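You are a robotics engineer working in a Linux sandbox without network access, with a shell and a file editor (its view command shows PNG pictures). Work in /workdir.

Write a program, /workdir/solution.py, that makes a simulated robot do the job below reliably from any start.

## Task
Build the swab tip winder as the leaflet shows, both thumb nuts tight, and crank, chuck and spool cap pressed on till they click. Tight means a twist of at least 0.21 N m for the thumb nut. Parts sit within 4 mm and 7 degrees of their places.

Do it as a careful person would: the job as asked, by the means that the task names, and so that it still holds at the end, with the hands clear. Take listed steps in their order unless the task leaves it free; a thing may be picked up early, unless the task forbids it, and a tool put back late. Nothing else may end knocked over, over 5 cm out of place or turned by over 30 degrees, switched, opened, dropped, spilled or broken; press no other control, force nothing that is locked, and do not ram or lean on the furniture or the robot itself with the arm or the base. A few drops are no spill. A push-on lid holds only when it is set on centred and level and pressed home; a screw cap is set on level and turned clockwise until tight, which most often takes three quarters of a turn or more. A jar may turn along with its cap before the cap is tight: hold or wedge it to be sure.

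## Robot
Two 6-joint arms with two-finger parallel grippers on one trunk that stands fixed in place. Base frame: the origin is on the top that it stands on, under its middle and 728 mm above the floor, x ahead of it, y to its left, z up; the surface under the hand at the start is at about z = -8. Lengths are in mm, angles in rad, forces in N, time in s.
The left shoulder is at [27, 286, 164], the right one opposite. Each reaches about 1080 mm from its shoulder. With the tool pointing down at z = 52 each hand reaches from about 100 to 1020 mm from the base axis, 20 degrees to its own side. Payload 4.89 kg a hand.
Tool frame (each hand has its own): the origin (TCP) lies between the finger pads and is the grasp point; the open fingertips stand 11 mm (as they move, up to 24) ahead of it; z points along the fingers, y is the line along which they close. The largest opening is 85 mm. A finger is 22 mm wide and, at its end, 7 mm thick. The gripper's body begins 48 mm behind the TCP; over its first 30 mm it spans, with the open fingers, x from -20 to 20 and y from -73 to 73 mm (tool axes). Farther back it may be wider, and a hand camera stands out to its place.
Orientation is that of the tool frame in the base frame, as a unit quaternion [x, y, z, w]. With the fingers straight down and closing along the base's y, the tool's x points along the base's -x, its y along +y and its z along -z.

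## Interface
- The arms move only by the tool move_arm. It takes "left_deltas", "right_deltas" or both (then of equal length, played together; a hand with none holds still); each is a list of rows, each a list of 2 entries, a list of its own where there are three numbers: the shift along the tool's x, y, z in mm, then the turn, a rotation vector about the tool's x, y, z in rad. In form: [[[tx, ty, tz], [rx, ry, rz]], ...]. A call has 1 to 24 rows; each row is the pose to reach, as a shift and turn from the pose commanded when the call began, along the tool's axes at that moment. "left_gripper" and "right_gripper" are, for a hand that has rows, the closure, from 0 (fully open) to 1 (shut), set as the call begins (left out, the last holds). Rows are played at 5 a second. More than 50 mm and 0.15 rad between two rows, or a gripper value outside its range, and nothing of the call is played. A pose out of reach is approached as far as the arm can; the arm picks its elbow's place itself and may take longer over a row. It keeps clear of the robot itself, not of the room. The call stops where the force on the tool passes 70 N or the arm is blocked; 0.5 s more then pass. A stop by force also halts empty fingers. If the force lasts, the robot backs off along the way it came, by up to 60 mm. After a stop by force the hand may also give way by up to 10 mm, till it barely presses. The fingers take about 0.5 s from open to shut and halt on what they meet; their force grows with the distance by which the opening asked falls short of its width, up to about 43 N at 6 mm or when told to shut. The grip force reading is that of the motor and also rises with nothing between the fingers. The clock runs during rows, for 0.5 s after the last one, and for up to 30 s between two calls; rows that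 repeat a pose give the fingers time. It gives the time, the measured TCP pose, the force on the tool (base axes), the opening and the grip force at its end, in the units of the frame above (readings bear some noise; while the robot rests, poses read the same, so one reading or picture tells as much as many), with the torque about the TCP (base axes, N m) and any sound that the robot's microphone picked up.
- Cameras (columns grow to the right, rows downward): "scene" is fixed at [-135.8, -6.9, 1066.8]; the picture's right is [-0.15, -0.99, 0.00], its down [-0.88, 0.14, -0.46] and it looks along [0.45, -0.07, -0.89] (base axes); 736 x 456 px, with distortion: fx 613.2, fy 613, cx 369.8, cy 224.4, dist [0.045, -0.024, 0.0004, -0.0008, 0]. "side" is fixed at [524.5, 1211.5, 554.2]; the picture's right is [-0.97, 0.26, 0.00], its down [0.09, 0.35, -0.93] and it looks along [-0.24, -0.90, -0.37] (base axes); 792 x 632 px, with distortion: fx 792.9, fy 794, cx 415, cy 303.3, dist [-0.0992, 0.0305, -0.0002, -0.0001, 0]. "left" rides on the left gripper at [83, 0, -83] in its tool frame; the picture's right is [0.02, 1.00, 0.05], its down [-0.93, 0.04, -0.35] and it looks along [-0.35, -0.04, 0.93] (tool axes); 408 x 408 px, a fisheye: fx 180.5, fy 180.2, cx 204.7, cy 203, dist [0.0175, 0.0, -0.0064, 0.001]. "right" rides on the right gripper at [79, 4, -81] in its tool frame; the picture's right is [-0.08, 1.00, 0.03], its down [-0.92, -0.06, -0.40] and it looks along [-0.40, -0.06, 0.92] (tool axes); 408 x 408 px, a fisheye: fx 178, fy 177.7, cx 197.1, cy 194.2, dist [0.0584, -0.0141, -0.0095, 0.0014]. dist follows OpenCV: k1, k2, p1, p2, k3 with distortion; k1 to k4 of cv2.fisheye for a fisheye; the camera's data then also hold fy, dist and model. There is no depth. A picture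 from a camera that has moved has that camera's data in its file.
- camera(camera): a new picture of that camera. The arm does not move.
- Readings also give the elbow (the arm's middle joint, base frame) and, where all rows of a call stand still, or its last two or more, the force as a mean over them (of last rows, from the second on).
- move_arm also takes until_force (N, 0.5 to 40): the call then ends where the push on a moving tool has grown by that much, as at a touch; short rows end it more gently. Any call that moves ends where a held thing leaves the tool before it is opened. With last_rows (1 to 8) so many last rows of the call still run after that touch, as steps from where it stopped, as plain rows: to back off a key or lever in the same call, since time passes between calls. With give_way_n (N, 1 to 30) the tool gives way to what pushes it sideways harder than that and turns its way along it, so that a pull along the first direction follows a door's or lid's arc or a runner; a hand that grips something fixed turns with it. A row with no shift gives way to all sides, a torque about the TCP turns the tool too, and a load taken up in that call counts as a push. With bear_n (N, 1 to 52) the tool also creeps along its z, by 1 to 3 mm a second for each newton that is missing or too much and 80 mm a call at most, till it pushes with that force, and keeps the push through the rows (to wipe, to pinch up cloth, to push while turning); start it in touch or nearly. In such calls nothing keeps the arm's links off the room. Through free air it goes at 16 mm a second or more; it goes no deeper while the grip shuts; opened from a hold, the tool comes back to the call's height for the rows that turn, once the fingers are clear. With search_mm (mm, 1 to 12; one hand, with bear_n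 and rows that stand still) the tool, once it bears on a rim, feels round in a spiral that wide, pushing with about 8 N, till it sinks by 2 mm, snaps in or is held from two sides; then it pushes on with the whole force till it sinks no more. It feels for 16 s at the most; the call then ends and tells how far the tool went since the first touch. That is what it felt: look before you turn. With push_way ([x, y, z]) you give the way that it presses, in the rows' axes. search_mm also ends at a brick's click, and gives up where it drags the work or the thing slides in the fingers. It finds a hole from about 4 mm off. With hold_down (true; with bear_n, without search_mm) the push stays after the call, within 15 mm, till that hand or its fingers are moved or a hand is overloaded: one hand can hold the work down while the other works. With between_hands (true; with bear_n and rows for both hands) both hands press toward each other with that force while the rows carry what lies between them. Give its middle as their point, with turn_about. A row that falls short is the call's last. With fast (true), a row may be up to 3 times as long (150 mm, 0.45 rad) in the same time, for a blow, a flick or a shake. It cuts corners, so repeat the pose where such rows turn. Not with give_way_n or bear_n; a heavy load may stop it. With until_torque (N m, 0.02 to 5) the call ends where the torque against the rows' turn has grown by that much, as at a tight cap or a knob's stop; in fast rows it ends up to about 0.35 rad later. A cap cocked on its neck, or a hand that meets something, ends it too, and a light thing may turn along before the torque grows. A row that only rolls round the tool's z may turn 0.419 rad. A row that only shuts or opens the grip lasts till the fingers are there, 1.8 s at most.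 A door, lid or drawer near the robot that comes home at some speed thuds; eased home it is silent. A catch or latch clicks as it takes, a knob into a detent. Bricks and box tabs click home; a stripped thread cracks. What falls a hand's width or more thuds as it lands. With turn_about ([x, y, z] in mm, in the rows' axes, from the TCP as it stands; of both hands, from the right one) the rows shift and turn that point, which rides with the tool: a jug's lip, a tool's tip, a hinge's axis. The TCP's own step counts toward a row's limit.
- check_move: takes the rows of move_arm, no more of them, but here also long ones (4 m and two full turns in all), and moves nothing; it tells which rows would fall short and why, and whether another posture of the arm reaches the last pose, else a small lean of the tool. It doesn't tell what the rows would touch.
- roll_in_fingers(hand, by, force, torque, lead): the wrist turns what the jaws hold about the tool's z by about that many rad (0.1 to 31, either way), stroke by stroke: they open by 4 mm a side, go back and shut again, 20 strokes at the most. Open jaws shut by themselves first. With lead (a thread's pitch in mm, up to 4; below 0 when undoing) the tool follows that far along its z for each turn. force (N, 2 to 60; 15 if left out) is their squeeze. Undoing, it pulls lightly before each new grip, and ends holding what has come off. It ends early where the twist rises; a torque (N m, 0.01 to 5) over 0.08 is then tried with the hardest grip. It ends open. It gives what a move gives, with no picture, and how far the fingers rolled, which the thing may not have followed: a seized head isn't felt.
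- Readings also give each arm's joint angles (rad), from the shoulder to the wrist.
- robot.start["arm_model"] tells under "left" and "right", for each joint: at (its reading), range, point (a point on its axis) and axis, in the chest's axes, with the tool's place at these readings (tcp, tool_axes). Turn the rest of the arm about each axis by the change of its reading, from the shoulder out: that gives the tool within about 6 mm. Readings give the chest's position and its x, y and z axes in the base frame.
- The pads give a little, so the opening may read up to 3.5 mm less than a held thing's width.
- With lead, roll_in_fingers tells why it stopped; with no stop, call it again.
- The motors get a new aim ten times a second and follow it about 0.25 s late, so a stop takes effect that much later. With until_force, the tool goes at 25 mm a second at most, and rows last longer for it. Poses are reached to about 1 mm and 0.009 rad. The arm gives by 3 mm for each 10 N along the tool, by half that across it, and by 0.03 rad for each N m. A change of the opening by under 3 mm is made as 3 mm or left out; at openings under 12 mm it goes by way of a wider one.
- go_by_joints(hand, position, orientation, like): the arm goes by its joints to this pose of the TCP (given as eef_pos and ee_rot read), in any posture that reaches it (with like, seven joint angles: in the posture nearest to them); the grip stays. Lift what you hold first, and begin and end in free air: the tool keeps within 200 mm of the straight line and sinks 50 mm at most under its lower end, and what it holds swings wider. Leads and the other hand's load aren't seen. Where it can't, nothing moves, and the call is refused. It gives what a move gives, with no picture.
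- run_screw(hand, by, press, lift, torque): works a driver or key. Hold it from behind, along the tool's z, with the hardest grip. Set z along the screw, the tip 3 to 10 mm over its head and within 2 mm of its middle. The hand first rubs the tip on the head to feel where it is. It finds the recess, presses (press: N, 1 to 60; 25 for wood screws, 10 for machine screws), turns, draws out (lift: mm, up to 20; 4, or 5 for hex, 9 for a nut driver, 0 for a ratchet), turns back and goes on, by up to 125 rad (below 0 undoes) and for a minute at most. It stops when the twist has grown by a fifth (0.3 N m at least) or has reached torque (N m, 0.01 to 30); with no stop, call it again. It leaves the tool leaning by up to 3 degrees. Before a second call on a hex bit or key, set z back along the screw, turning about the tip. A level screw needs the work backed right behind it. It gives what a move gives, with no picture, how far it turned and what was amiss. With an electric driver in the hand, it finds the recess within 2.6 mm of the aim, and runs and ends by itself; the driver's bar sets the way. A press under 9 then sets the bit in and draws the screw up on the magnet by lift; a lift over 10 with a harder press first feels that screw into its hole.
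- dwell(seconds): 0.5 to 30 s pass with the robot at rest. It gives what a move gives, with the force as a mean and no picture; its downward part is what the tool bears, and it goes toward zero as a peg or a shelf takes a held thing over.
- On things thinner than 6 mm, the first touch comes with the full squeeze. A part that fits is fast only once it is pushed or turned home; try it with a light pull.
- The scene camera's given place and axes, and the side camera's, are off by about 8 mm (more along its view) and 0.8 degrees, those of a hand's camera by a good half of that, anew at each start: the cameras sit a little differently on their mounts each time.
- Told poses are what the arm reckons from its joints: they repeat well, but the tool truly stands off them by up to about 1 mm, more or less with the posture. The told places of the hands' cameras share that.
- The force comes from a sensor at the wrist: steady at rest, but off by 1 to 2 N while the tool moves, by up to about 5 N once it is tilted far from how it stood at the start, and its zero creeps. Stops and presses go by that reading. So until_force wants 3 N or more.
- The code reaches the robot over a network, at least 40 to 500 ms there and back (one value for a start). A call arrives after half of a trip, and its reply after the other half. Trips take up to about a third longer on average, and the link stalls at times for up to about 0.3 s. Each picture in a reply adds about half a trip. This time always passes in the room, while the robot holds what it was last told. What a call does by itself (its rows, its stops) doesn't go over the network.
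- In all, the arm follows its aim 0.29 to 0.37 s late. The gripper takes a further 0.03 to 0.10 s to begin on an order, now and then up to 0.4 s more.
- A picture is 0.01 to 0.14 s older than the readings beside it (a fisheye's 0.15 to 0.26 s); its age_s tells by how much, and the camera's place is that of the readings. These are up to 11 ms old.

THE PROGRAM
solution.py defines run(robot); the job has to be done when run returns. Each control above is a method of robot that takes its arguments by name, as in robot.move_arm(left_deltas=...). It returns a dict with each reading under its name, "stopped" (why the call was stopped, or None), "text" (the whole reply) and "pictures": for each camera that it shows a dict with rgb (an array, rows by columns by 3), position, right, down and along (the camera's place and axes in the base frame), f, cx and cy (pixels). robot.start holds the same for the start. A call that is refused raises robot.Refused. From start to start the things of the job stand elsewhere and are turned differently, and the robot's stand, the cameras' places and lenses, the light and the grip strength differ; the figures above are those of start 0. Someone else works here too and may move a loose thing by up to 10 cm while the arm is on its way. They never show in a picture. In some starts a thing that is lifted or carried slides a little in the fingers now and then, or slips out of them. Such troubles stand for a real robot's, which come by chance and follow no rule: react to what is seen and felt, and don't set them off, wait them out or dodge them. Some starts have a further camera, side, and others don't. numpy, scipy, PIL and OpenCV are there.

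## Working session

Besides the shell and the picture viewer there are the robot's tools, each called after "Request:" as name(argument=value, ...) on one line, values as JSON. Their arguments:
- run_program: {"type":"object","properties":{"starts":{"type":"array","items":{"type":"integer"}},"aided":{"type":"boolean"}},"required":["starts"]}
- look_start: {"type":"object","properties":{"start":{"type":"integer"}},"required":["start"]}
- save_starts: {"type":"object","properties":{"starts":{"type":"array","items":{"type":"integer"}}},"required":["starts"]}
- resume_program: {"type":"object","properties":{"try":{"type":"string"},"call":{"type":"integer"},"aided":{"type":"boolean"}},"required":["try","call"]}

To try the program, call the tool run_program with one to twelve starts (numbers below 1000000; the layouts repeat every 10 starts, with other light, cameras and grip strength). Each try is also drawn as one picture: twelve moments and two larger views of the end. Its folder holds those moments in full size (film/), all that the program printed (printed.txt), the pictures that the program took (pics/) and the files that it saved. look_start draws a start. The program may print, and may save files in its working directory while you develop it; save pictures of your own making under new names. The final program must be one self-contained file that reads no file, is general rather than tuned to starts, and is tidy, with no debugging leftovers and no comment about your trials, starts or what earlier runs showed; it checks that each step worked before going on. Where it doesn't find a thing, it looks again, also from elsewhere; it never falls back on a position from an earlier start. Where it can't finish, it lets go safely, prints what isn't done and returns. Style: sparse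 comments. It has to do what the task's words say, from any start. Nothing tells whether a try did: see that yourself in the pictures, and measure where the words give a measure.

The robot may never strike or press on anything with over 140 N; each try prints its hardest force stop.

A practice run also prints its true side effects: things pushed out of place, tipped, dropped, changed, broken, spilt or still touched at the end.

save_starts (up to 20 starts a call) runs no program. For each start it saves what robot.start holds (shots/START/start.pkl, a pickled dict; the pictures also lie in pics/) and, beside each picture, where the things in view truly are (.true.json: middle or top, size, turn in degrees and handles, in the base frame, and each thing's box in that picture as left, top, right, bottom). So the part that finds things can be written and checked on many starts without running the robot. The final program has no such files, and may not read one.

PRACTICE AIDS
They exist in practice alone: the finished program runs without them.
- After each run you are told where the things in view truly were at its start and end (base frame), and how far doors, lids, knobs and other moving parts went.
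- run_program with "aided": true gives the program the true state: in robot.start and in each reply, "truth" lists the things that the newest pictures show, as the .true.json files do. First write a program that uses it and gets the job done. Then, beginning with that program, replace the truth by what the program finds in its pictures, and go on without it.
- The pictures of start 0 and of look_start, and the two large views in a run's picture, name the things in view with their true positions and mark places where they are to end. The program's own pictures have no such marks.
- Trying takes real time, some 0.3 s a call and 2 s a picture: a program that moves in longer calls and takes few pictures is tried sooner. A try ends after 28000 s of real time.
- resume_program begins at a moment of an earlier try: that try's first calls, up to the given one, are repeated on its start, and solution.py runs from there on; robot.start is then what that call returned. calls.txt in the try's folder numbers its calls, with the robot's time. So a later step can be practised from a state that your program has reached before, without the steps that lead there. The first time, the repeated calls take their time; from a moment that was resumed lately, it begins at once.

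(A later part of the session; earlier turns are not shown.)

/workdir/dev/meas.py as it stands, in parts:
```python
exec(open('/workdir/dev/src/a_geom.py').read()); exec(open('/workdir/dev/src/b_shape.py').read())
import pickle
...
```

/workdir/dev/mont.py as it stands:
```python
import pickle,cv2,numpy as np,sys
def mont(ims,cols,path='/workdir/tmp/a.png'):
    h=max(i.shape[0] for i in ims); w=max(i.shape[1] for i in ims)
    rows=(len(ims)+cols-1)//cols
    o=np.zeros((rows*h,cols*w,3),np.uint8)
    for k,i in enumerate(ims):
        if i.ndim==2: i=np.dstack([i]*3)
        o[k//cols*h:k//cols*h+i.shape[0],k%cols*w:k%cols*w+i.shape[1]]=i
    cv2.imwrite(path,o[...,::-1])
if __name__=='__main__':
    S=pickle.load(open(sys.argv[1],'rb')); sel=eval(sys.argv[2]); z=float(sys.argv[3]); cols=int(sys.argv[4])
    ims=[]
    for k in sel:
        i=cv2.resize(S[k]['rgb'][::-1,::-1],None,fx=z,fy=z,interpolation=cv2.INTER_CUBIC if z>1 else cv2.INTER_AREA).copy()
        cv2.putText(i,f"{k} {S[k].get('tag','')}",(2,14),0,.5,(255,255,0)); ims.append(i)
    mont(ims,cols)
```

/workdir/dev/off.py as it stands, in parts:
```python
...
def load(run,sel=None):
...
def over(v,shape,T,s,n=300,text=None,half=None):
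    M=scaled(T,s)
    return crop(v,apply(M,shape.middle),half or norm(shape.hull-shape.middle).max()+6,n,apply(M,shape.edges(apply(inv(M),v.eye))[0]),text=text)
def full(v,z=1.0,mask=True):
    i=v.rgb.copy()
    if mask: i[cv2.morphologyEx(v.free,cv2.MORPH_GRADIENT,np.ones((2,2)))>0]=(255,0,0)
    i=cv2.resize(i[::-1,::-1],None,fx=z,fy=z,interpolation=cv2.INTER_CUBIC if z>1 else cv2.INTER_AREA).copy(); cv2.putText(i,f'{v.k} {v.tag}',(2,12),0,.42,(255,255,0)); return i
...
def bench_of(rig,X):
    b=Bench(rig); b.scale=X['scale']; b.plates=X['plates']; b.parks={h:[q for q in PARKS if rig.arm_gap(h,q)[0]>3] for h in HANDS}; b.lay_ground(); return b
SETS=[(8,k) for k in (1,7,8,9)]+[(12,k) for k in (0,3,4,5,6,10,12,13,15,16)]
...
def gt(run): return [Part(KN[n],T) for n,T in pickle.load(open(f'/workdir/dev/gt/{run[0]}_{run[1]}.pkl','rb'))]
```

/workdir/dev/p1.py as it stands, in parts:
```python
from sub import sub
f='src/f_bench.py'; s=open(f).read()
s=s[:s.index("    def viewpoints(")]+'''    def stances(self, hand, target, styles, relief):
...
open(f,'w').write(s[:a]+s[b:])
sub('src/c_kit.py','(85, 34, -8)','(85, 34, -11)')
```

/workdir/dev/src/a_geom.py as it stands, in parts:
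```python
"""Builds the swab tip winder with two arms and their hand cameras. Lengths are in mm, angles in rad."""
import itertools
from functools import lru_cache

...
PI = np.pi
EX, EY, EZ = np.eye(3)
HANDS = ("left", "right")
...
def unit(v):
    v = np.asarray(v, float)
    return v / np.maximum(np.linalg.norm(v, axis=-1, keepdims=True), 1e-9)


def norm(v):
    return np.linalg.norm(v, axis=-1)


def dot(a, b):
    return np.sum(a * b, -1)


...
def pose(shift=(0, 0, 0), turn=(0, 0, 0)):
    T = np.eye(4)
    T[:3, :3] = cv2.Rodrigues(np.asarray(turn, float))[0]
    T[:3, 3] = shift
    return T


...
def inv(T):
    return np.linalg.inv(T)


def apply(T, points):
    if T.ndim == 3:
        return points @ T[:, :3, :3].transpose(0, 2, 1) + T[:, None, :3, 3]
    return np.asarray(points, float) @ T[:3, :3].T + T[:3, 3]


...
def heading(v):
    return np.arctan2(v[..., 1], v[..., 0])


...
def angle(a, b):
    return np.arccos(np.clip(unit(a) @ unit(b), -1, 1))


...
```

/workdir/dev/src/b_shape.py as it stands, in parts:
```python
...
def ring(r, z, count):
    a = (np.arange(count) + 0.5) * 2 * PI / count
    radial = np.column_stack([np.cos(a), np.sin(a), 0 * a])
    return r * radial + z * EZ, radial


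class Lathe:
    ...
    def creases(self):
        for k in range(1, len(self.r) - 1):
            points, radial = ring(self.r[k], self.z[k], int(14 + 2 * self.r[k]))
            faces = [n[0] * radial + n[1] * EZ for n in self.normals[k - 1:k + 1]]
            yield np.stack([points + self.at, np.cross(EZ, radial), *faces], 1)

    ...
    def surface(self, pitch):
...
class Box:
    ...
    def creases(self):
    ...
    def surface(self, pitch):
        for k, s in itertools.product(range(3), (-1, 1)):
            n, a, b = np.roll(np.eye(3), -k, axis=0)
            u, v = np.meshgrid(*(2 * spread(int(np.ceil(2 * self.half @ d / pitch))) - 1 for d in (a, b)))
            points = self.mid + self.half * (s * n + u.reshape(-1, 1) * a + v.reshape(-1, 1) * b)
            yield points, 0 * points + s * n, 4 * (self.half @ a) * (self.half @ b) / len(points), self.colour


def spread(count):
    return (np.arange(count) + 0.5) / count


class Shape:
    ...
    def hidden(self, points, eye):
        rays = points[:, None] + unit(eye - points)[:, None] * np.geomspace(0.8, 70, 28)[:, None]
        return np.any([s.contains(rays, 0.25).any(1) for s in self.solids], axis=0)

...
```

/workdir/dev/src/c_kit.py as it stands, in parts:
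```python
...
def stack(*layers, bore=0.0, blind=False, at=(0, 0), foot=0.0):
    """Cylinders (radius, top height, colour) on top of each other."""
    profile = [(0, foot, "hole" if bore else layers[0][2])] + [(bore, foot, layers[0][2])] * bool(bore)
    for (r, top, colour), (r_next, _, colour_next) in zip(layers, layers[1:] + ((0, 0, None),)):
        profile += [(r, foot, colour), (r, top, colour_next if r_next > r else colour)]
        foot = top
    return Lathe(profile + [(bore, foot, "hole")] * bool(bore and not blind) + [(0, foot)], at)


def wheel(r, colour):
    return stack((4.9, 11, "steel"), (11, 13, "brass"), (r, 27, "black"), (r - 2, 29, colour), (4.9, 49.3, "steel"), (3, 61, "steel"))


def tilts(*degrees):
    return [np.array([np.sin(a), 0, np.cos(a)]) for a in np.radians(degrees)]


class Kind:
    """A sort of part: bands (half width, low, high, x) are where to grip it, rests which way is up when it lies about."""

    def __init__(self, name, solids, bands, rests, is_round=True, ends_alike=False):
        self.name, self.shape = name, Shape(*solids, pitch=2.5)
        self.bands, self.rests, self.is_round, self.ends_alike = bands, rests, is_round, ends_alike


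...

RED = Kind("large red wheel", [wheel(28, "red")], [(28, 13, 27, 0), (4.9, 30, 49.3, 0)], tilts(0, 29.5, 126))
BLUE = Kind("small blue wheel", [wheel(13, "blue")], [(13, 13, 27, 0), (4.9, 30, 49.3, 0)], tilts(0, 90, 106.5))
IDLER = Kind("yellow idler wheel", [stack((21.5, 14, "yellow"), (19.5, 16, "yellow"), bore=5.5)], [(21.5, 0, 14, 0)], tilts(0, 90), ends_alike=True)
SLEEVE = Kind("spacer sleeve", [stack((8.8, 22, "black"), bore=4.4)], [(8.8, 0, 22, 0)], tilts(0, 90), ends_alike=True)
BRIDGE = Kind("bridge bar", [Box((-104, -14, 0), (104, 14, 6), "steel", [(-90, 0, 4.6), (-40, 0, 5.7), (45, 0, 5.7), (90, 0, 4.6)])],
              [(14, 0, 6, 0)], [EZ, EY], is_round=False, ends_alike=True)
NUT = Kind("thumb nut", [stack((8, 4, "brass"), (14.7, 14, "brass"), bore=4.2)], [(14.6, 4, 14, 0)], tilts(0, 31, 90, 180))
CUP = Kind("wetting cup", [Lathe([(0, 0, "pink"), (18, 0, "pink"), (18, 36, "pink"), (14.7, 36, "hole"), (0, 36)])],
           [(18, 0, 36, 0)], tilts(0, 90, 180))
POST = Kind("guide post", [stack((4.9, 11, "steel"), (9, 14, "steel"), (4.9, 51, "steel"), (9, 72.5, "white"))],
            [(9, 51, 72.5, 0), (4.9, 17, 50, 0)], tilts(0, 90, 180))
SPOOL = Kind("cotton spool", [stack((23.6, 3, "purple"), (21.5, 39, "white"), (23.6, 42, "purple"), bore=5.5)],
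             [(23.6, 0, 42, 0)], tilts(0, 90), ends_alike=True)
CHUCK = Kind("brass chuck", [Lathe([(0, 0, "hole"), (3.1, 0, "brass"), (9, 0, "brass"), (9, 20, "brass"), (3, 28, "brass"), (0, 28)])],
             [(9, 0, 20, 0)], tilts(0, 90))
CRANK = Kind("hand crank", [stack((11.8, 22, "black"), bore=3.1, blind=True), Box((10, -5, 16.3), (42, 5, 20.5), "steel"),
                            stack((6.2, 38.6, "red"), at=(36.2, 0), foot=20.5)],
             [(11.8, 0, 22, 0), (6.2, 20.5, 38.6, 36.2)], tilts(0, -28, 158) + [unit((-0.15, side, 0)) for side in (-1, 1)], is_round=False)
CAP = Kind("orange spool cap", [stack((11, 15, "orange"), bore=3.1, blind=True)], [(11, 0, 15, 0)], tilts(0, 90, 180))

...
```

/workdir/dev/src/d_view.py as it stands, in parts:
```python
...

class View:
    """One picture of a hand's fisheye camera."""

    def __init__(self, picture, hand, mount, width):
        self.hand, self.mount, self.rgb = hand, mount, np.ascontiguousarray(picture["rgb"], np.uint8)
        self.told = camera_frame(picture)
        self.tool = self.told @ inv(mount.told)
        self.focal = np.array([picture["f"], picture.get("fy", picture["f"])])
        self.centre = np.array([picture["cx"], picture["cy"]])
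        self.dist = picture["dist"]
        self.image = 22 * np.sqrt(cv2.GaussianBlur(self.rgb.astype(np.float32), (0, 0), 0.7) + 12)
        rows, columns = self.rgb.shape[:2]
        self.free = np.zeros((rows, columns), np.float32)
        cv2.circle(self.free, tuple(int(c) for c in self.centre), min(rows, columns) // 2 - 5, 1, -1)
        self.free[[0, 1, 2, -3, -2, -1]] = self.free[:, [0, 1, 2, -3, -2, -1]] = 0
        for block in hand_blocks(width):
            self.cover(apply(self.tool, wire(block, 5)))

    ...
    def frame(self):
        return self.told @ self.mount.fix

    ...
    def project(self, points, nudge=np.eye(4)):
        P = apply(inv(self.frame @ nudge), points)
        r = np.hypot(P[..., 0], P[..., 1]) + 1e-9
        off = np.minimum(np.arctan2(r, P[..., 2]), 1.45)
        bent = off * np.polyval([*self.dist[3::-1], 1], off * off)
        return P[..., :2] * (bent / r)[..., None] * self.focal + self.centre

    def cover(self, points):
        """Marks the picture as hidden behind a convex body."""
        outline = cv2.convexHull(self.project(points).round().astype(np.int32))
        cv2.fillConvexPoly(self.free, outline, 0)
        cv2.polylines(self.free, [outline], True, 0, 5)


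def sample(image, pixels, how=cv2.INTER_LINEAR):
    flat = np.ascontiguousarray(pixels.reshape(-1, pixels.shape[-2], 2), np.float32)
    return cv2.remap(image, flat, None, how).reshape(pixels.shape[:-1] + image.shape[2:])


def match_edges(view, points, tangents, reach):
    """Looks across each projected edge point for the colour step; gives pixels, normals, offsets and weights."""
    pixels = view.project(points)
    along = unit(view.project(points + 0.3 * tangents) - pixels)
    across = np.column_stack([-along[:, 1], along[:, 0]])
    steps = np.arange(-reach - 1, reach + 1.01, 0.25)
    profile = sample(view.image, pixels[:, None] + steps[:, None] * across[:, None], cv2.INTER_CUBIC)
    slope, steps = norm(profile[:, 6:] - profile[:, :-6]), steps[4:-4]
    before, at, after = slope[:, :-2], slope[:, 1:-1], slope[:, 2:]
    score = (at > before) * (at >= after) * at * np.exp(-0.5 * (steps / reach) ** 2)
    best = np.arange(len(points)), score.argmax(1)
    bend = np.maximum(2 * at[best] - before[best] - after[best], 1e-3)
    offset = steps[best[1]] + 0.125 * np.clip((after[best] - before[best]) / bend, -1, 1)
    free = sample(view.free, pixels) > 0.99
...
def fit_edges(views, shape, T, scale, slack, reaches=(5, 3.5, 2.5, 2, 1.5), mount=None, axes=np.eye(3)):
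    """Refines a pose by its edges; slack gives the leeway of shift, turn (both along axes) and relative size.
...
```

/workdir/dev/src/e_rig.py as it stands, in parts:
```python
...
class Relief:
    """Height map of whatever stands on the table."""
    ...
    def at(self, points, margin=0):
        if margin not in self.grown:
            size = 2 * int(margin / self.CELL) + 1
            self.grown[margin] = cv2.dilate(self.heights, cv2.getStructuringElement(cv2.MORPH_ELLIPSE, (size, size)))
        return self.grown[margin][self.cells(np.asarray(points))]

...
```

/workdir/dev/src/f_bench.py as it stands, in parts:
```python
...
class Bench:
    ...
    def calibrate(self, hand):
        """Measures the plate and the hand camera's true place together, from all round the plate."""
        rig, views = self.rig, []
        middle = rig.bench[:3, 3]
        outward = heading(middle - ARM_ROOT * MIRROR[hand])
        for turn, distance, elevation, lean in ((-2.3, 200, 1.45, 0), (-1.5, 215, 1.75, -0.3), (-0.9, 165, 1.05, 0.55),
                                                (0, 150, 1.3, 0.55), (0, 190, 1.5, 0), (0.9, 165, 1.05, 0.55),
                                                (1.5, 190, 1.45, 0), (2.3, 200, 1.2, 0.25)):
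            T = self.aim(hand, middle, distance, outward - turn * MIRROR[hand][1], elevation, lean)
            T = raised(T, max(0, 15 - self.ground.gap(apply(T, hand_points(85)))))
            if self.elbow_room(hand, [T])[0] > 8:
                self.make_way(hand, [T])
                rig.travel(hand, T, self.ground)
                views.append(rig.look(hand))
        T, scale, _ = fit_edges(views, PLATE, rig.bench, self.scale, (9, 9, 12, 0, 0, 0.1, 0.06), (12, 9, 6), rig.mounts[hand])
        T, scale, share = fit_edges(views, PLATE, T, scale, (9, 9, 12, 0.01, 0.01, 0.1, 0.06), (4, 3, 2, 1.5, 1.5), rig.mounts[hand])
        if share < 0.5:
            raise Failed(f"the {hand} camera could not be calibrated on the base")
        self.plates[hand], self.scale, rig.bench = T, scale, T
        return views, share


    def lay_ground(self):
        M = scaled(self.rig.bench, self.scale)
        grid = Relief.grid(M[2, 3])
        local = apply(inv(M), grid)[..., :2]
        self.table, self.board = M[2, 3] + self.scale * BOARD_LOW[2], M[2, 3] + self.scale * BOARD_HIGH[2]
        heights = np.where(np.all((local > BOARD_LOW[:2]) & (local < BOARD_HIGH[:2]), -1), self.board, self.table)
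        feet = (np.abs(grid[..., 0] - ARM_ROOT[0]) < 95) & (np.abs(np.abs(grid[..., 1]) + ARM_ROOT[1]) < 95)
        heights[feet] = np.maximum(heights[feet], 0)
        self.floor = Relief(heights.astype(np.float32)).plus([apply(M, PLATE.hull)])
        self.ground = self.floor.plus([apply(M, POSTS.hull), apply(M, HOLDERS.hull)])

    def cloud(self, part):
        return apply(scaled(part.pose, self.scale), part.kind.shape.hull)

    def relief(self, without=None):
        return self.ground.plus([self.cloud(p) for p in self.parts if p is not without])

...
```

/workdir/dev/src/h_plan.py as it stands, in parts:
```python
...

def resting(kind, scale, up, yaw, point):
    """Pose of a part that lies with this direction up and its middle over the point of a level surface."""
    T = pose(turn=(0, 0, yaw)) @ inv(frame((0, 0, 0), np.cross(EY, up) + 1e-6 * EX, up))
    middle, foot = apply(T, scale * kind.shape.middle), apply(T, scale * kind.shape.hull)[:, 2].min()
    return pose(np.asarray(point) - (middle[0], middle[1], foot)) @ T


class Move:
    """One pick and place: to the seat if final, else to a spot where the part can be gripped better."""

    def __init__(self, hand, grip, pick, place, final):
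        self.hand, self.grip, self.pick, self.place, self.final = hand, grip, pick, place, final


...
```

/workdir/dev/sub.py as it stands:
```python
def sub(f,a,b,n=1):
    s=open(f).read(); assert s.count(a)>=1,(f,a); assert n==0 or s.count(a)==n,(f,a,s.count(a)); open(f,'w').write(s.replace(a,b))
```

View /workdir/tmp/a.png

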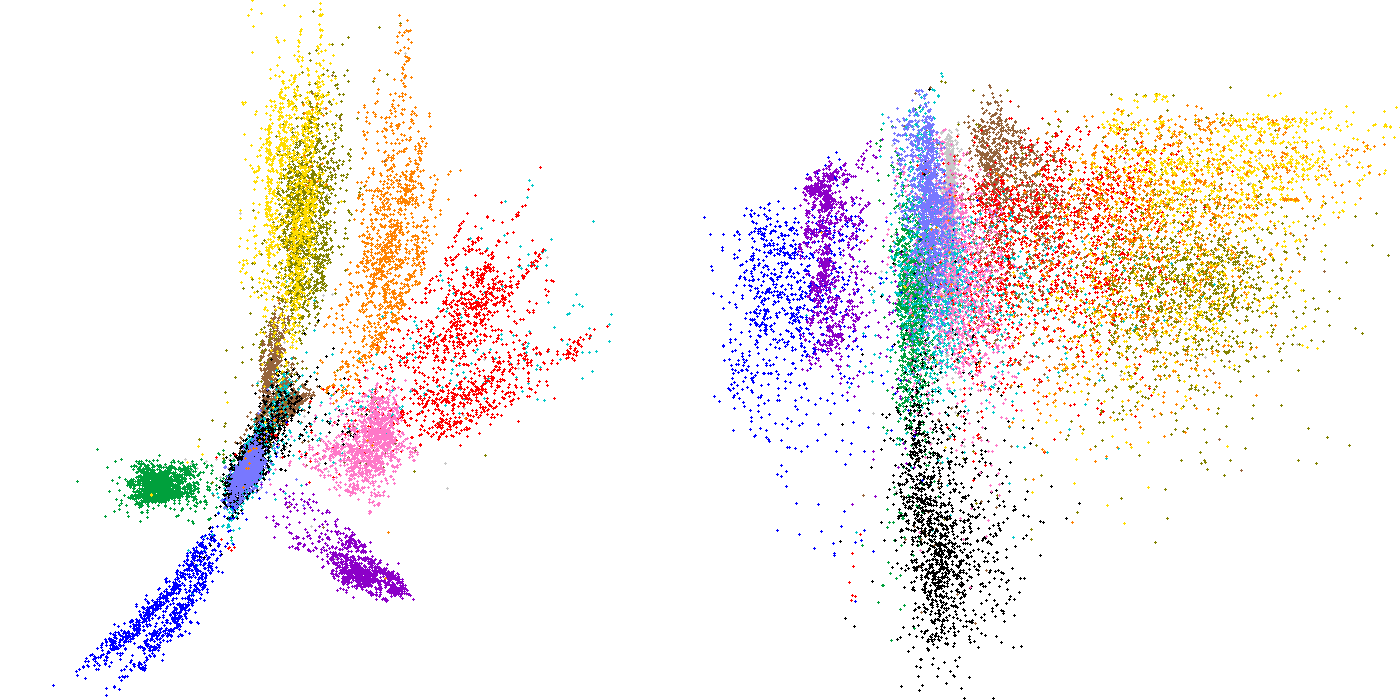

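```bash
cd /workdir/dev; cat > p2.py <<'E'
from sub import sub
f='src/c_kit.py'; s=open(f).read()
s=s.replace('"brass")','"yellow")')
s=s.replace('''    profile = [(0, foot, "hole" if bore else layers[0][2])] + [(bore, foot, layers[0][2])] * bool(bore)''',
'''    profile = [(0, foot, "black" if blind else "hole")] * bool(bore) + [(bore, foot, layers[0][2])]''')
s=s.replace('(14.7, 36, "hole")','(14.7, 36, "pink")').replace('[(0, 0, "hole"), (3.1, 0, "yellow")','[(0, 0, "black"), (3.1, 0, "yellow")')
s=s.replace("def __init__(self, name, solids, bands, rests,","def __init__(self, name, tones, solids, bands, rests,").replace("self.name, self.shape = name, Shape","self.name, self.tones, self.shape = name, tones.split(), Shape")
for n,t in {"large red wheel":"red black","small blue wheel":"blue black","yellow idler wheel":"yellow","spacer sleeve":"black","bridge bar":"","thumb nut":"yellow","wetting cup":"pink","guide post":"","cotton spool":"purple","brass chuck":"yellow","hand crank":"red black","orange spool cap":"orange"}.items():
    s=s.replace(f'Kind("{n}", ',f'Kind("{n}", "{t}", ')
open(f,'w').write(s)
sub('src/a_geom.py','import itertools\nfrom functools import lru_cache','import copy\nimport itertools\nfrom functools import cached_property, lru_cache')
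f='src/d_view.py'
sub(f,'''class View:''','''# Middle and half range of each hue against the board, in the plane of log(red / green) and log(yellow / blue).
HUES = {"yellow": (1.46, 0.3), "orange": (1.0, 0.3), "red": (0.42, 0.42), "pink": (-0.05, 0.47), "purple": (-0.9, 0.42),
        "blue": (-1.95, 0.42)}
TONES = [*HUES, "black"]


def chroma(image):
    r, g, b = np.moveaxis(2 * np.log(image + 1e-3), -1, 0)
    return r - g + 1j * ((r + g) / 2 - b)


def blur(image, sigma):
    return cv2.GaussianBlur(image.astype(np.float32), (0, 0), sigma)


class View:''')
sub(f,"cv2.GaussianBlur(self.rgb.astype(np.float32), (0, 0), 0.7)","blur(self.rgb, 0.7)")
sub(f,'''        cv2.polylines(self.free, [outline], True, 0, 5)
''','''        cv2.polylines(self.free, [outline], True, 0, 5)

    @cached_property
    def tones(self):
        """How much each pixel looks like each of the kit's colours, from 0 (not at all) to 200."""
        tint, table = chroma(self.image) - self.mount.board, self.mount.table - self.mount.board
        vivid = (np.abs(tint - table * np.clip((tint / table).real, -0.1 / abs(table), 1.1)) - 0.17) / 0.08
        layers = [np.minimum(vivid, (half - np.abs(np.angle(tint) - hue)) / 0.1) for hue, half in HUES.values()]
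        light = self.image.max(2) ** 2
        around = (blur(light * self.free, 28) + 1) / (blur(self.free, 28) + 1e-4)
        layers.append(np.minimum((np.log(around / light) - 0.6) / 0.25, 1 - vivid))
        return (100 * np.clip(np.dstack(layers) + 1, 0, 2)).astype(np.uint8)

    def without(self, points):
        """The same picture with these points of other things blanked out."""
        twin, marks = copy.copy(self), np.ones_like(self.free)
        columns, rows = np.clip(self.project(points).round().astype(int), 0, np.subtract(marks.shape[::-1], 1)).T
        marks[rows, columns] = 0
        twin.tones, twin.free = self.tones, self.free * cv2.erode(marks, np.ones((5, 5)))
        return twin
''')
f='src/f_bench.py'
sub(f,'''        self.plates[hand], self.scale, rig.bench = T, scale, T
        return views, share

''','''        self.plates[hand], self.scale, rig.bench = T, scale, T
        return views, share

    def learn_tints(self, views):
        grid = Relief.grid(self.ground.heights)[::3, ::3].reshape(-1, 3)
        grid = grid[self.in_reach(grid)]
        tints = []
        for height in (self.board, self.table):
            points = grid[np.abs(grid[:, 2] - height) < 1]
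            pixels = [view.project(points[norm(points - view.eye) < 400]) for view in views]
            seen = np.concatenate([sample(v.image, p)[sample(v.free, p) > 0.99] for v, p in zip(views, pixels)])
            unclipped = chroma(seen[seen.max(1) <= np.quantile(seen.max(1), 0.6)])
            tints.append(complex(np.median(unclipped.real), np.median(unclipped.imag)))
        views[0].mount.board, views[0].mount.table = tints

    def in_reach(self, points):
        """Whether points lie on the stretch of table where parts are looked for."""
        x, y, _ = np.moveaxis(apply(inv(self.rig.bench), points), -1, 0)
        return (np.abs(x) < 560) & (y > -300) & (y < np.where(x > 110, 215, 260))
''')
E
python3 p2.py
cat > src/g_find.py <<'E'


# ---------------------------------------------------------------- finding parts

DOT = 1.5


def resting(kind, scale, up, yaw, point):
    """Pose of a part that lies with this direction up and its middle over the point of a level surface."""
    T = pose(turn=(0, 0, yaw)) @ inv(frame((0, 0, 0), np.cross(EY, up) + 1e-6 * EX, up))
    middle, foot = apply(T, scale * kind.shape.middle), apply(T, scale * kind.shape.hull)[:, 2].min()
    return pose(np.asarray(point) - (middle[0], middle[1], foot)) @ T


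@lru_cache(maxsize=None)
def attitudes(kind):
    """Rotations in which a loose part is likely to be met."""
    found, size = [], norm(kind.shape.hull - kind.shape.middle).max()
    for up in kind.rests + (tilts(28, 58) if kind.is_round and kind.tones else []):
        sweep = 2 * PI * size * (abs(up[0]) if kind.is_round else 1)
        yaws = 2 * PI * spread(1 + int(sweep / (8 if kind.tones else 5)))
        yaws = yaws[yaws < PI] if kind.ends_alike and (abs(up[2]) < 0.01 or not kind.is_round) else yaws
        found += [resting(kind, 1, up, yaw, (0, 0, 0))[:3, :3] for yaw in yaws]
    return found


@lru_cache(maxsize=2000)
def aspect(shape, direction):
    """What shows of a shape from one side: edge points, tangents, weights; coloured points, their tones, weights."""
    eye = shape.middle + 220 * unit(direction)
    points, tangents, trust = shape.edges(eye)
    area = shape.areas * dot(shape.normals, unit(eye - shape.points))
    faces = np.flatnonzero((area > 0) & np.isin(shape.colours, TONES))
    pick = np.random.default_rng(0).permutation
    faces, lines = pick(faces)[:140], pick(len(points))[:110]
    faces = faces[~shape.hidden(shape.points[faces], eye)]
    return (points[lines], tangents[lines], trust[lines] / trust[lines].sum(),
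            shape.points[faces], np.array([TONES.index(c) for c in shape.colours[faces]], int), area[faces] / (area[faces].sum() + 1e-9))


def seen_from(shape, R, sight):
    return aspect(shape, tuple((7 * unit(sight @ R)).round()))


class Patch:
    """A picture redrawn on the level plane through a spot, as layers of colour and edge direction."""

    def __init__(self, view, spot, half):
        self.eye, self.spot, self.half = view.eye, spot, int(half / DOT)
        ticks = DOT * np.arange(-self.half, self.half + 1)
        pixels = view.project(spot + ticks[:, None, None] * EX + ticks[:, None] * EY)
        down, across = np.gradient(blur(sample(view.image, pixels), 0.8), axis=(0, 1))
        edges = ((down + 1j * across) ** 2).sum(2)
        edges *= np.clip((np.sqrt(np.abs(edges)) - 1.5) / 7, 0, 1) / (np.abs(edges) + 1e-6)
        layers = np.dstack([sample(view.tones, pixels) / np.float32(100) - 1, edges.real, edges.imag])
        self.layers = np.ascontiguousarray(np.moveaxis(layers, 2, 0) * (sample(view.free, pixels) > 0.99))

    def flatten(self, points):
        rays = points - self.eye
        return (rays[..., :2] * ((self.spot[2] - self.eye[2]) / rays[..., 2:]) + (self.eye - self.spot)[:2]) / DOT

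    def match(self, shape, R, scale, middles):
        """How well the turned shape agrees with the picture with its middle at each point of a grid."""
        centre = (middles[0, 0, 0] + middles[-1, -1, -1]) / 2
        lines, tangents, trust, faces, tones, areas = seen_from(shape, R, self.eye - centre)
        lines, ahead, faces = (self.flatten(centre + scale * (p - shape.middle) @ R.T) for p in (lines, lines + 0.3 * tangents, faces))
        normals = -trust * np.exp(2j * heading(ahead - lines))
        shifts = self.flatten(middles) - self.flatten(centre)
        span = int(np.abs(shifts).max()) + 1
        span = min(span, self.half - 1)
        windows = np.lib.stride_tricks.sliding_window_view(self.layers, (2 * span + 1,) * 2, (1, 2))
        rows, columns = np.clip(np.concatenate([faces, lines, lines]).round().astype(int) + self.half - span, 0, windows.shape[1] - 1).T
        layers = np.concatenate([tones, np.repeat([-2, -1], len(lines))])
        weights = np.concatenate([0.7 * areas, normals.real, normals.imag]).astype(np.float32)
        return sample(np.einsum("n,nij->ij", weights, windows[layers, rows, columns]), shifts[..., ::-1] + span)


def refine(views, kind, T, scale, shift=3.0, turn=0.12, reaches=(4, 2.5, 1.5)):
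    """The pose fitted to the edges, and how surely the part is there, from 0 to 1."""
    slack = (shift, shift, shift, turn, turn, 0 if kind.is_round else turn)
    T, _, share = fit_edges(views, kind.shape, T, scale, slack, reaches, axes=T[:3, :3])
    return T, np.sqrt(share * colour_share(views, kind, T, scale)) if kind.tones else 1.1 * share


def colour_share(views, kind, T, scale):
    agreeing, seen = 0.0, 0.02
    for view in views:
        faces, tones, areas = seen_from(kind.shape, T[:3, :3], view.eye - apply(T, scale * kind.shape.middle))[3:]
        pixels = view.project(apply(T, scale * faces))
        weights = areas * (sample(view.free, pixels) > 0.99)
        agreeing += weights @ sample(view.tones, pixels)[np.arange(len(tones)), tones] / 200
        seen += weights.sum()
    return (agreeing / seen) ** 2


def best_views(views, spot, count=5):
    around = spot + ring(10, 0, 8)[0]
    worth = [sample(v.free, v.project(around)).mean() * (v.eye - spot)[2] / norm(v.eye - spot) ** 2.5 for v in views]
    return [views[k] for k in np.argsort(worth)[::-1][:count] if worth[k] > max(0.25 * max(worth), 4e-5)]


def identify(bench, views, kind, spot, leeway, part=None):
    """The best pose of such a part with its middle near the spot, and how sure it is."""
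    shape, scale = kind.shape, bench.scale
    size = scale * norm(shape.hull - shape.middle).max()
    others = [bench.cloud(p) for p in bench.parts if p is not part and norm(p.pose[:3, 3] - spot) < size + 170]
    views = best_views([v.without(np.concatenate(others)) if others else v for v in best_views(views, spot, 7)], spot)
    if not views:
        return None, 0.0
    patches = [Patch(view, spot, 1.5 * size + leeway + 30) for view in views[:4]]
    ticks = np.arange(-leeway, leeway + 1, 2.0)
    plane = spot * (1, 1, 0) + ticks[:, None, None] * EX + ticks[:, None] * EY
    low = bench.floor.at(plane).min()
    high = max([bench.ground.at(plane, 16).max()] + [c[norm((c - spot)[:, :2]) < leeway, 2].max(initial=low) for c in others])
    feet = np.arange(max(low, min(high, spot[2] - size - 12)), min(max(high, low + 24 * (kind is BRIDGE)), max(low, spot[2] + 8)) + 2, 3.0)

    def attempt(R):
        middles = plane + (feet - scale * ((shape.creases[:, 0] - shape.middle) @ R[2]).min())[:, None, None, None] * EZ
        scores = sum(patch.match(shape, R, scale, middles) for patch in patches)
        T = np.eye(4)
        T[:3] = np.column_stack([R, middles.reshape(-1, 3)[scores.argmax()] - scale * R @ shape.middle])
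        return T, scores.max()

    def alike(A, B):
        return norm((A - B)[:3, 2 * kind.is_round:3].T).max() < 0.6

    leaders = []
    for T, score in sorted(map(attempt, attitudes(kind)), key=lambda found: -found[1]):
        if len(leaders) < 4 and not any(alike(T, L) or score < 0.6 * best for L, best in leaders):
            for spin in np.geomspace(8, 2, 14) / size:
                nudge = pose(turn=spin * bench.rig.random.normal(size=3) / 1.5)[:3, :3]
                T, score = max((T, score), attempt(nudge @ T[:3, :3]), key=lambda found: found[1])
            leaders.append((T, score))
    return max((refine(views, kind, T, scale) for T, _ in leaders), key=lambda found: found[1])


def colour_spots(bench, views):
    """For each tone, the places where the pictures agree on a blob of it, the strongest first."""
    plane = Relief.grid()[::2, ::2]
    inside, heights = bench.in_reach(plane), bench.table + np.arange(10, 95, 12)
    blobs = []
    for z in heights:
        total, weights = np.zeros(inside.shape + (len(TONES),), np.float32), np.full(inside.shape + (1,), 0.05, np.float32)
        for view in views:
            near = inside & (norm((plane - view.eye)[..., :2]) < 1.25 * (view.eye[2] - z))
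            if near.any():
                points = plane[near] + z * EZ
                pixels = view.project(points)
                weight = (sample(view.free, pixels) * (200 / norm(points - view.eye)) ** 3)[:, None]
                total[near] += weight * sample(view.tones, pixels) / 200
                weights[near] += weight
        blobs.append(blur((total / weights) ** 2, 1.4) - blur((total / weights) ** 2, 6))
    spots = {}
    for tone, volume in zip(TONES, np.moveaxis(np.array(blobs), 3, 0)):
        flat = volume.max(0)
        rows, columns = np.nonzero((flat == ndimage.maximum_filter(flat, 9)) & (flat > 0.03))
        found = plane[rows, columns] + heights[volume.argmax(0)[rows, columns], None] * EZ
        spots[tone] = found[np.argsort(-flat[rows, columns])]
    return spots
E
python3 - <<'E'
f='/workdir/dev/src/h_plan.py'; s=open(f).read()
a=s.index("def resting("); b=s.index("class Move:")
open(f,'w').write(s[:a]+s[b:])
E
cat >> off.py <<'E'
def ready(run,sel=None):
    rig,V,X=load(run,sel); b=bench_of(rig,X)
    for h in HANDS: b.learn_tints([v for v in V if v.hand==h and v.k<17])
    return b,V
def err(b,p,T):
    k=p.kind; c=apply(p.pose,b.scale*k.shape.middle); a=np.degrees(angle(T[:3,2],p.pose[:3,2]))
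    if k.ends_alike: a=min(a,180-a)
    if not k.is_round: a=max(a,np.degrees(angle(T[:3,0],p.pose[:3,0])))
    return norm(apply(T,b.scale*k.shape.middle)-c),a
def short(k): return {RED:'red',BLUE:'blue',IDLER:'idler'}.get(k,k.name.split()[-1])
E
cat > g4.py <<'E'
from off import *
for run in SETS[int(sys.argv[1])::2]:
    b,V=ready(run,lambda k,s:k<17 or 'survey' in s['tag']); G=gt(run); t0=time.time()
    S=colour_spots(b,V[1:]); t1=time.time(); rep=[]
    for p in sorted(G,key=lambda p:short(p.kind)):
        c=apply(p.pose,b.scale*p.kind.shape.middle); k=p.kind
        near=[(norm((s-c)[:2]),i,s) for t in k.tones for i,s in enumerate(S[t]) if norm((s-c)[:2])<26]
        if k.tones and not near: rep.append(f'{short(k)} NOSPOT'); continue
        d,i,spot=near[0] if k.tones else (0,0,c+(15,-10,0))
        T,q=identify(b,V,k,spot,24); e=err(b,p,T)
        rep.append(f'{short(k)}#{i} {q:.2f}'+(f' !{e[0]:.0f},{e[1]:.0f}' if e[0]>3 or e[1]>12 else ''))
    print(run,[len(s) for s in S.values()],f'{t1-t0:.1f} {time.time()-t1:.1f}','; '.join(rep))
E
export OMP_NUM_THREADS=1 OPENBLAS_NUM_THREADS=1; time (python3 g4.py 0 & python3 g4.py 1; wait)
```

```text
(8, 1) [15, 17, 13, 9, 4, 5, 55] 2.3 4.7 bar#0 0.57 !1,180; blue#0 0.63; cap#0 0.74 !1,89; chuck#3 0.68; crank#1 0.65; cup#0 0.71; idler#2 0.77; nut#0 0.80; nut#1 0.76; post#0 0.60; red#1 0.59; sleeve#2 0.69; sleeve#6 0.61; spool#0 0.79
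(8, 8) [13, 21, 15, 9, 3, 4, 46] 2.3 4.2 bar#0 0.62 !2,180; blue#0 0.60; cap#0 0.76; chuck#3 0.54; crank#2 0.70; cup#0 0.80 !3,179; idler#2 0.72; nut#0 0.76; nut#1 0.75; post#0 0.52 !7,5; red#1 0.29 !26,9; sleeve#1 0.81; sleeve#4 0.66; spool#0 0.75
(12, 0) [15, 16, 11, 11, 5, 9, 68] 2.2 4.8 bar#0 0.77; blue#0 0.61; cap#0 0.83; chuck#3 0.74; crank#1 0.61; cup#0 0.71; idler#2 0.77; nut#0 0.81; nut#1 0.82; post#0 0.68; red#0 0.72; sleeve#2 0.75; sleeve#1 0.74; spool#0 0.83
(12, 4) [9, 17, 11, 8, 3, 15, 66] 2.3 5.0 bar#0 0.62 !1,180; blue#1 0.62; cap#0 0.76; chuck#1 0.75; crank#1 0.75; cup#0 0.79; idler#0 0.73; nut#2 0.64; nut#4 0.43; post#0 0.63; red#0 0.74; sleeve#1 0.73; sleeve#2 0.74; spool#0 0.79
(12, 6) [19, 14, 11, 10, 4, 11, 58] 2.4 5.2 bar#0 0.66; blue#0 0.53; cap#4 0.61; chuck#3 0.72; crank#0 0.67; cup#1 0.60; idler#2 0.76; nut#0 0.78; nut#1 0.72; post#0 0.48; red#0 0.62; sleeve#2 0.64; sleeve#3 0.64; spool#0 0.73
(12, 12) [22, 17, 11, 6, 2, 20, 52] 2.3 4.8 bar#0 0.61 !3,180; blue#0 0.56; cap#0 0.74; chuck#3 0.60; crank#2 0.64; cup#0 0.61; idler#2 0.78; nut#0 0.72; nut#1 0.77; post#0 0.54; red#0 0.71; sleeve#3 0.60; sleeve#4 0.53 !3,3; spool#0 0.71
(12, 15) [15, 19, 12, 13, 2, 25, 69] 2.3 4.7 bar#0 0.64 !1,180; blue#0 0.62; cap#0 0.82; chuck#2 0.72; crank#1 0.71; cup#0 0.70; idler#0 0.77; nut#1 0.79; nut#3 0.70; post#0 0.62; red#0 0.76; sleeve#3 0.73; sleeve#2 0.73; spool#0 0.80
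(8, 7) [17, 16, 11, 12, 2, 2, 57] 2.4 4.6 bar#0 0.65 !1,180; blue#0 0.62; cap#0 0.83; chuck#4 0.55; crank#2 0.69; cup#0 0.68; idler#0 0.69; nut#2 0.71; nut#1 0.71; post#0 0.67; red#0 0.73; sleeve#0 0.80; sleeve#2 0.75; spool#0 0.80
(8, 9) [6, 15, 8, 5, 3, 8, 56] 2.4 5.0 bar#0 0.57 !4,180; blue#0 0.51; cap#0 0.70; chuck#3 0.55; crank#1 0.67 !1,23; cup#0 0.67; idler#1 0.71; nut#0 0.69 !2,13; nut#2 0.56 !2,14; post#0 0.60; red#0 0.71; sleeve#1 0.70 !1,17; sleeve#2 0.64; spool#0 0.72
(12, 3) [11, 16, 16, 13, 1, 13, 62] 2.3 4.9 bar#0 0.47 !2,180; blue#1 0.50; cap#6 0.40; chuck#1 0.65; crank#2 0.75; cup#0 0.82; idler#0 0.72; nut#2 0.56; nut#3 0.39; post#0 0.63; red#0 0.75; sleeve#3 0.67; sleeve#1 0.65; spool#0 0.81
(12, 5) [19, 46, 39, 12, 2, 10, 53] 2.3 4.8 bar#0 0.62 !0,180; blue#0 0.60; cap#4 0.63; chuck#3 0.77; crank#1 0.73; cup#0 0.69; idler#1 0.77; nut#0 0.84; nut#2 0.73; post#0 0.51; red#0 0.75; sleeve#1 0.66; sleeve#3 0.67; spool#0 0.76
(12, 10) [25, 19, 14, 7, 3, 6, 69] 2.3 5.0 bar#0 0.85; blue#0 0.64; cap#0 0.76; chuck#3 0.73; crank#2 0.57; cup#0 0.64; idler#2 0.79; nut#0 0.75; nut#1 0.74; post#0 0.45 !6,173; red#1 0.73; sleeve#1 0.78; sleeve#2 0.79; spool#0 0.80
(12, 13) [19, 32, 16, 4, 1, 8, 65] 2.3 5.2 bar#0 0.66 !1,180; blue#1 0.58; cap#0 0.86; chuck#1 0.74; crank#0 0.77; cup#0 0.65; idler#0 0.77; nut#2 0.70; nut#3 0.55; post#0 0.68; red#1 0.66; sleeve#4 0.75; sleeve#3 0.72; spool#0 0.85
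(12, 16) [21, 21, 12, 7, 4, 8, 67] 2.4 5.3 bar#0 0.70; blue#0 0.59; cap#0 0.79; chuck#3 0.61 !5,8; crank#0 0.77; cup#0 0.76 !2,179; idler#2 0.80; nut#0 0.77; nut#1 0.78; post#0 0.61; red#0 0.71; sleeve#2 0.71; sleeve#5 0.59; spool#0 0.85
real	0m54.127s
user	1m45.187s
sys	0m0.474s
```

```bash
cd /workdir/dev; python3 - <<'E'
from sub import sub
sub('src/g_find.py','''    return max((refine(views, kind, T, scale) for T, _ in leaders), key=lambda found: found[1])''',
'''    fits = [refine(views, kind, T, scale) for T, _ in leaders]
    if kind is BRIDGE:
        fits = [refine(views, kind, T @ pose(turn=(0, 0, a)), scale) for T, _ in fits for a in (0, PI)]
    return max(fits, key=lambda found: found[1])''')
E
cat > g5.py <<'E'
from off import *
for run in SETS[int(sys.argv[1])::2]:
    b,V=ready(run); G=gt(run); b.parts=G; t1=time.time(); rep=[]
    for p in sorted(G,key=lambda p:short(p.kind)):
        c=apply(p.pose,b.scale*p.kind.shape.middle); k=p.kind
        W=[v for v in V if k.name in v.tag and any(u['name']==k.name and norm(u['centre']-c)<4 for u in v.truth)]
        if k in (NUT,SLEEVE):
            n=3 if run[0]==8 else 2; W=min((W[:n],W[-n:]),key=lambda w:sum(norm(v.eye-c)+100*angle(c-v.eye,v.frame[:3,2]) for v in w))
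        if not W: continue
        T,q=identify(b,W,k,c+(6,-5,3),16,p)
        if T is None: rep.append(short(k)+' NONE'); continue
        e=err(b,p,T)
        rep.append(f'{short(k)} {q:.2f}'+(f' !{e[0]:.0f},{e[1]:.0f}' if e[0]>2 or e[1]>7 else ''))
    print(run,f'{time.time()-t1:.1f}','; '.join(rep))
E
export OMP_NUM_THREADS=1 OPENBLAS_NUM_THREADS=1; time (python3 g5.py 0 & python3 g5.py 1; wait)
```

```text
(8, 1) 4.2 bar 0.74; blue 0.60; cap 0.70; chuck 0.76; crank 0.69; cup 0.74; idler 0.75; nut 0.80; nut 0.79; post 0.47; red 0.58; sleeve 0.76; sleeve 0.69; spool 0.82
(8, 8) 3.6 bar 0.91; blue 0.65; cap 0.73; chuck 0.66; crank 0.71; cup 0.82; idler 0.70; nut 0.79; nut 0.84 !4,1; post 0.69; red 0.64; sleeve 0.82; sleeve 0.68; spool 0.74
(12, 0) 2.9 bar 0.77; blue 0.65; cap 0.79; chuck 0.77; crank 0.72; cup 0.74; idler 0.74; nut 0.84; nut 0.86; post 0.64; red 0.72; sleeve 0.93; sleeve 0.83; spool 0.81
(12, 4) 2.6 bar 0.90; blue 0.66; cap 0.77; chuck 0.77; crank 0.67; cup 0.84; idler 0.70; nut 0.58; nut 0.53; post 0.58; red 0.72; sleeve 0.69; sleeve 0.73; spool 0.76
(12, 6) 2.8 bar 0.81; blue 0.63; cap 0.62; chuck 0.73; crank 0.74; cup 0.77; idler 0.61; nut 0.79; nut 0.81; post 0.61 !2,2; red 0.65; sleeve 0.74; sleeve 0.85; spool 0.76
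(12, 12) 2.6 bar 0.88; blue 0.59; cap 0.74 !0,78; chuck 0.61; crank 0.64; cup 0.79; idler 0.69; nut 0.85 !2,2; nut 0.84; post 0.61; red 0.65; sleeve 0.74; sleeve 0.80; spool 0.82
(12, 15) 2.4 bar 0.81; blue 0.71 !4,2; cap 0.81 !1,10; chuck 0.77; crank 0.75; cup 0.82; idler 0.78; nut 0.88; nut 0.79; post 0.62 !4,6; red 0.75; sleeve 0.85; sleeve 0.88
(8, 7) 4.7 bar 0.90; blue 0.65; cap 0.83; chuck 0.67; crank 0.73; cup 0.72; idler 0.69; nut 0.73; nut 0.83; post 0.60; red 0.66; sleeve 0.85; sleeve 0.86; spool 0.76
(8, 9) 3.5 bar 0.89; blue 0.64; cap 0.75; chuck 0.64; crank 0.65; cup 0.70; idler 0.46 !1,19; nut 0.53; nut 0.57; post 0.49; red 0.66; sleeve 0.72; sleeve 0.83; spool 0.78
(12, 3) 2.6 bar 0.79; blue 0.68; cap 0.15; chuck 0.69 !7,129; crank 0.63; cup 0.82 !3,9; idler 0.70; nut 0.66; nut 0.46; post 0.53; red 0.71; sleeve 0.77; sleeve 0.80; spool 0.86
(12, 5) 2.7 bar 0.87; blue 0.75 !5,2; cap 0.82 !1,15; chuck 0.79; crank 0.78 !2,2; cup 0.71; idler 0.76; nut 0.86; nut 0.83; post 0.47 !3,9; red 0.68; sleeve 0.82; sleeve 0.76; spool 0.78
(12, 10) 2.9 bar 0.85; blue 0.62; cap 0.77; chuck 0.80; crank 0.45 !2,57; cup 0.69; idler 0.75; nut 0.78; nut 0.82; post 0.67; red 0.75; sleeve 0.90; sleeve 0.86; spool 0.84
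(12, 13) 2.6 bar 0.95; blue 0.67; cap 0.91; chuck 0.73 !2,29; crank 0.69; cup 0.78 !2,173; idler 0.74; nut 0.77; nut 0.81; post 0.42 !4,172; red 0.70; sleeve 0.87; sleeve 0.76; spool 0.82
(12, 16) 3.0 bar 0.96; blue 0.63; cap 0.67; chuck 0.71; crank 0.67; cup 0.84; idler 0.71; nut 0.86; nut 0.87; post 0.71; red 0.61; sleeve 0.81; sleeve 0.89; spool 0.82
real	0m27.001s
user	0m51.768s
sys	0m0.782s
```

```bash
cd /workdir/dev; cat > g6.py <<'E'
from off import *
ims=[]
for run,names in eval(sys.argv[1]):
    b,V=ready(run); G=gt(run); b.parts=G
    for p in G:
        k=p.kind
        if short(k) not in names: continue
        c=apply(p.pose,b.scale*p.kind.shape.middle)
        W=[v for v in V if k.name in v.tag and any(u['name']==k.name and norm(u['centre']-c)<4 for u in v.truth)]
        T,q=identify(b,W,k,c+(6,-5,3),16,p)
        I=[over(v,k.shape,T,b.scale,230,text=f'{run} {q:.2f} {(v.eye-c).round()}') for v in W[:3]]
        ims+=I+[0*I[0]]*(3-len(I))
mont(ims,6)
E
python3 g6.py "[((12,12),'cap'),((12,3),'cap chuck'),((12,10),'crank'),((12,13),'chuck cup post'),((8,9),'idler'),((12,5),'blue cap post')]"
```

```text
(no output)
```

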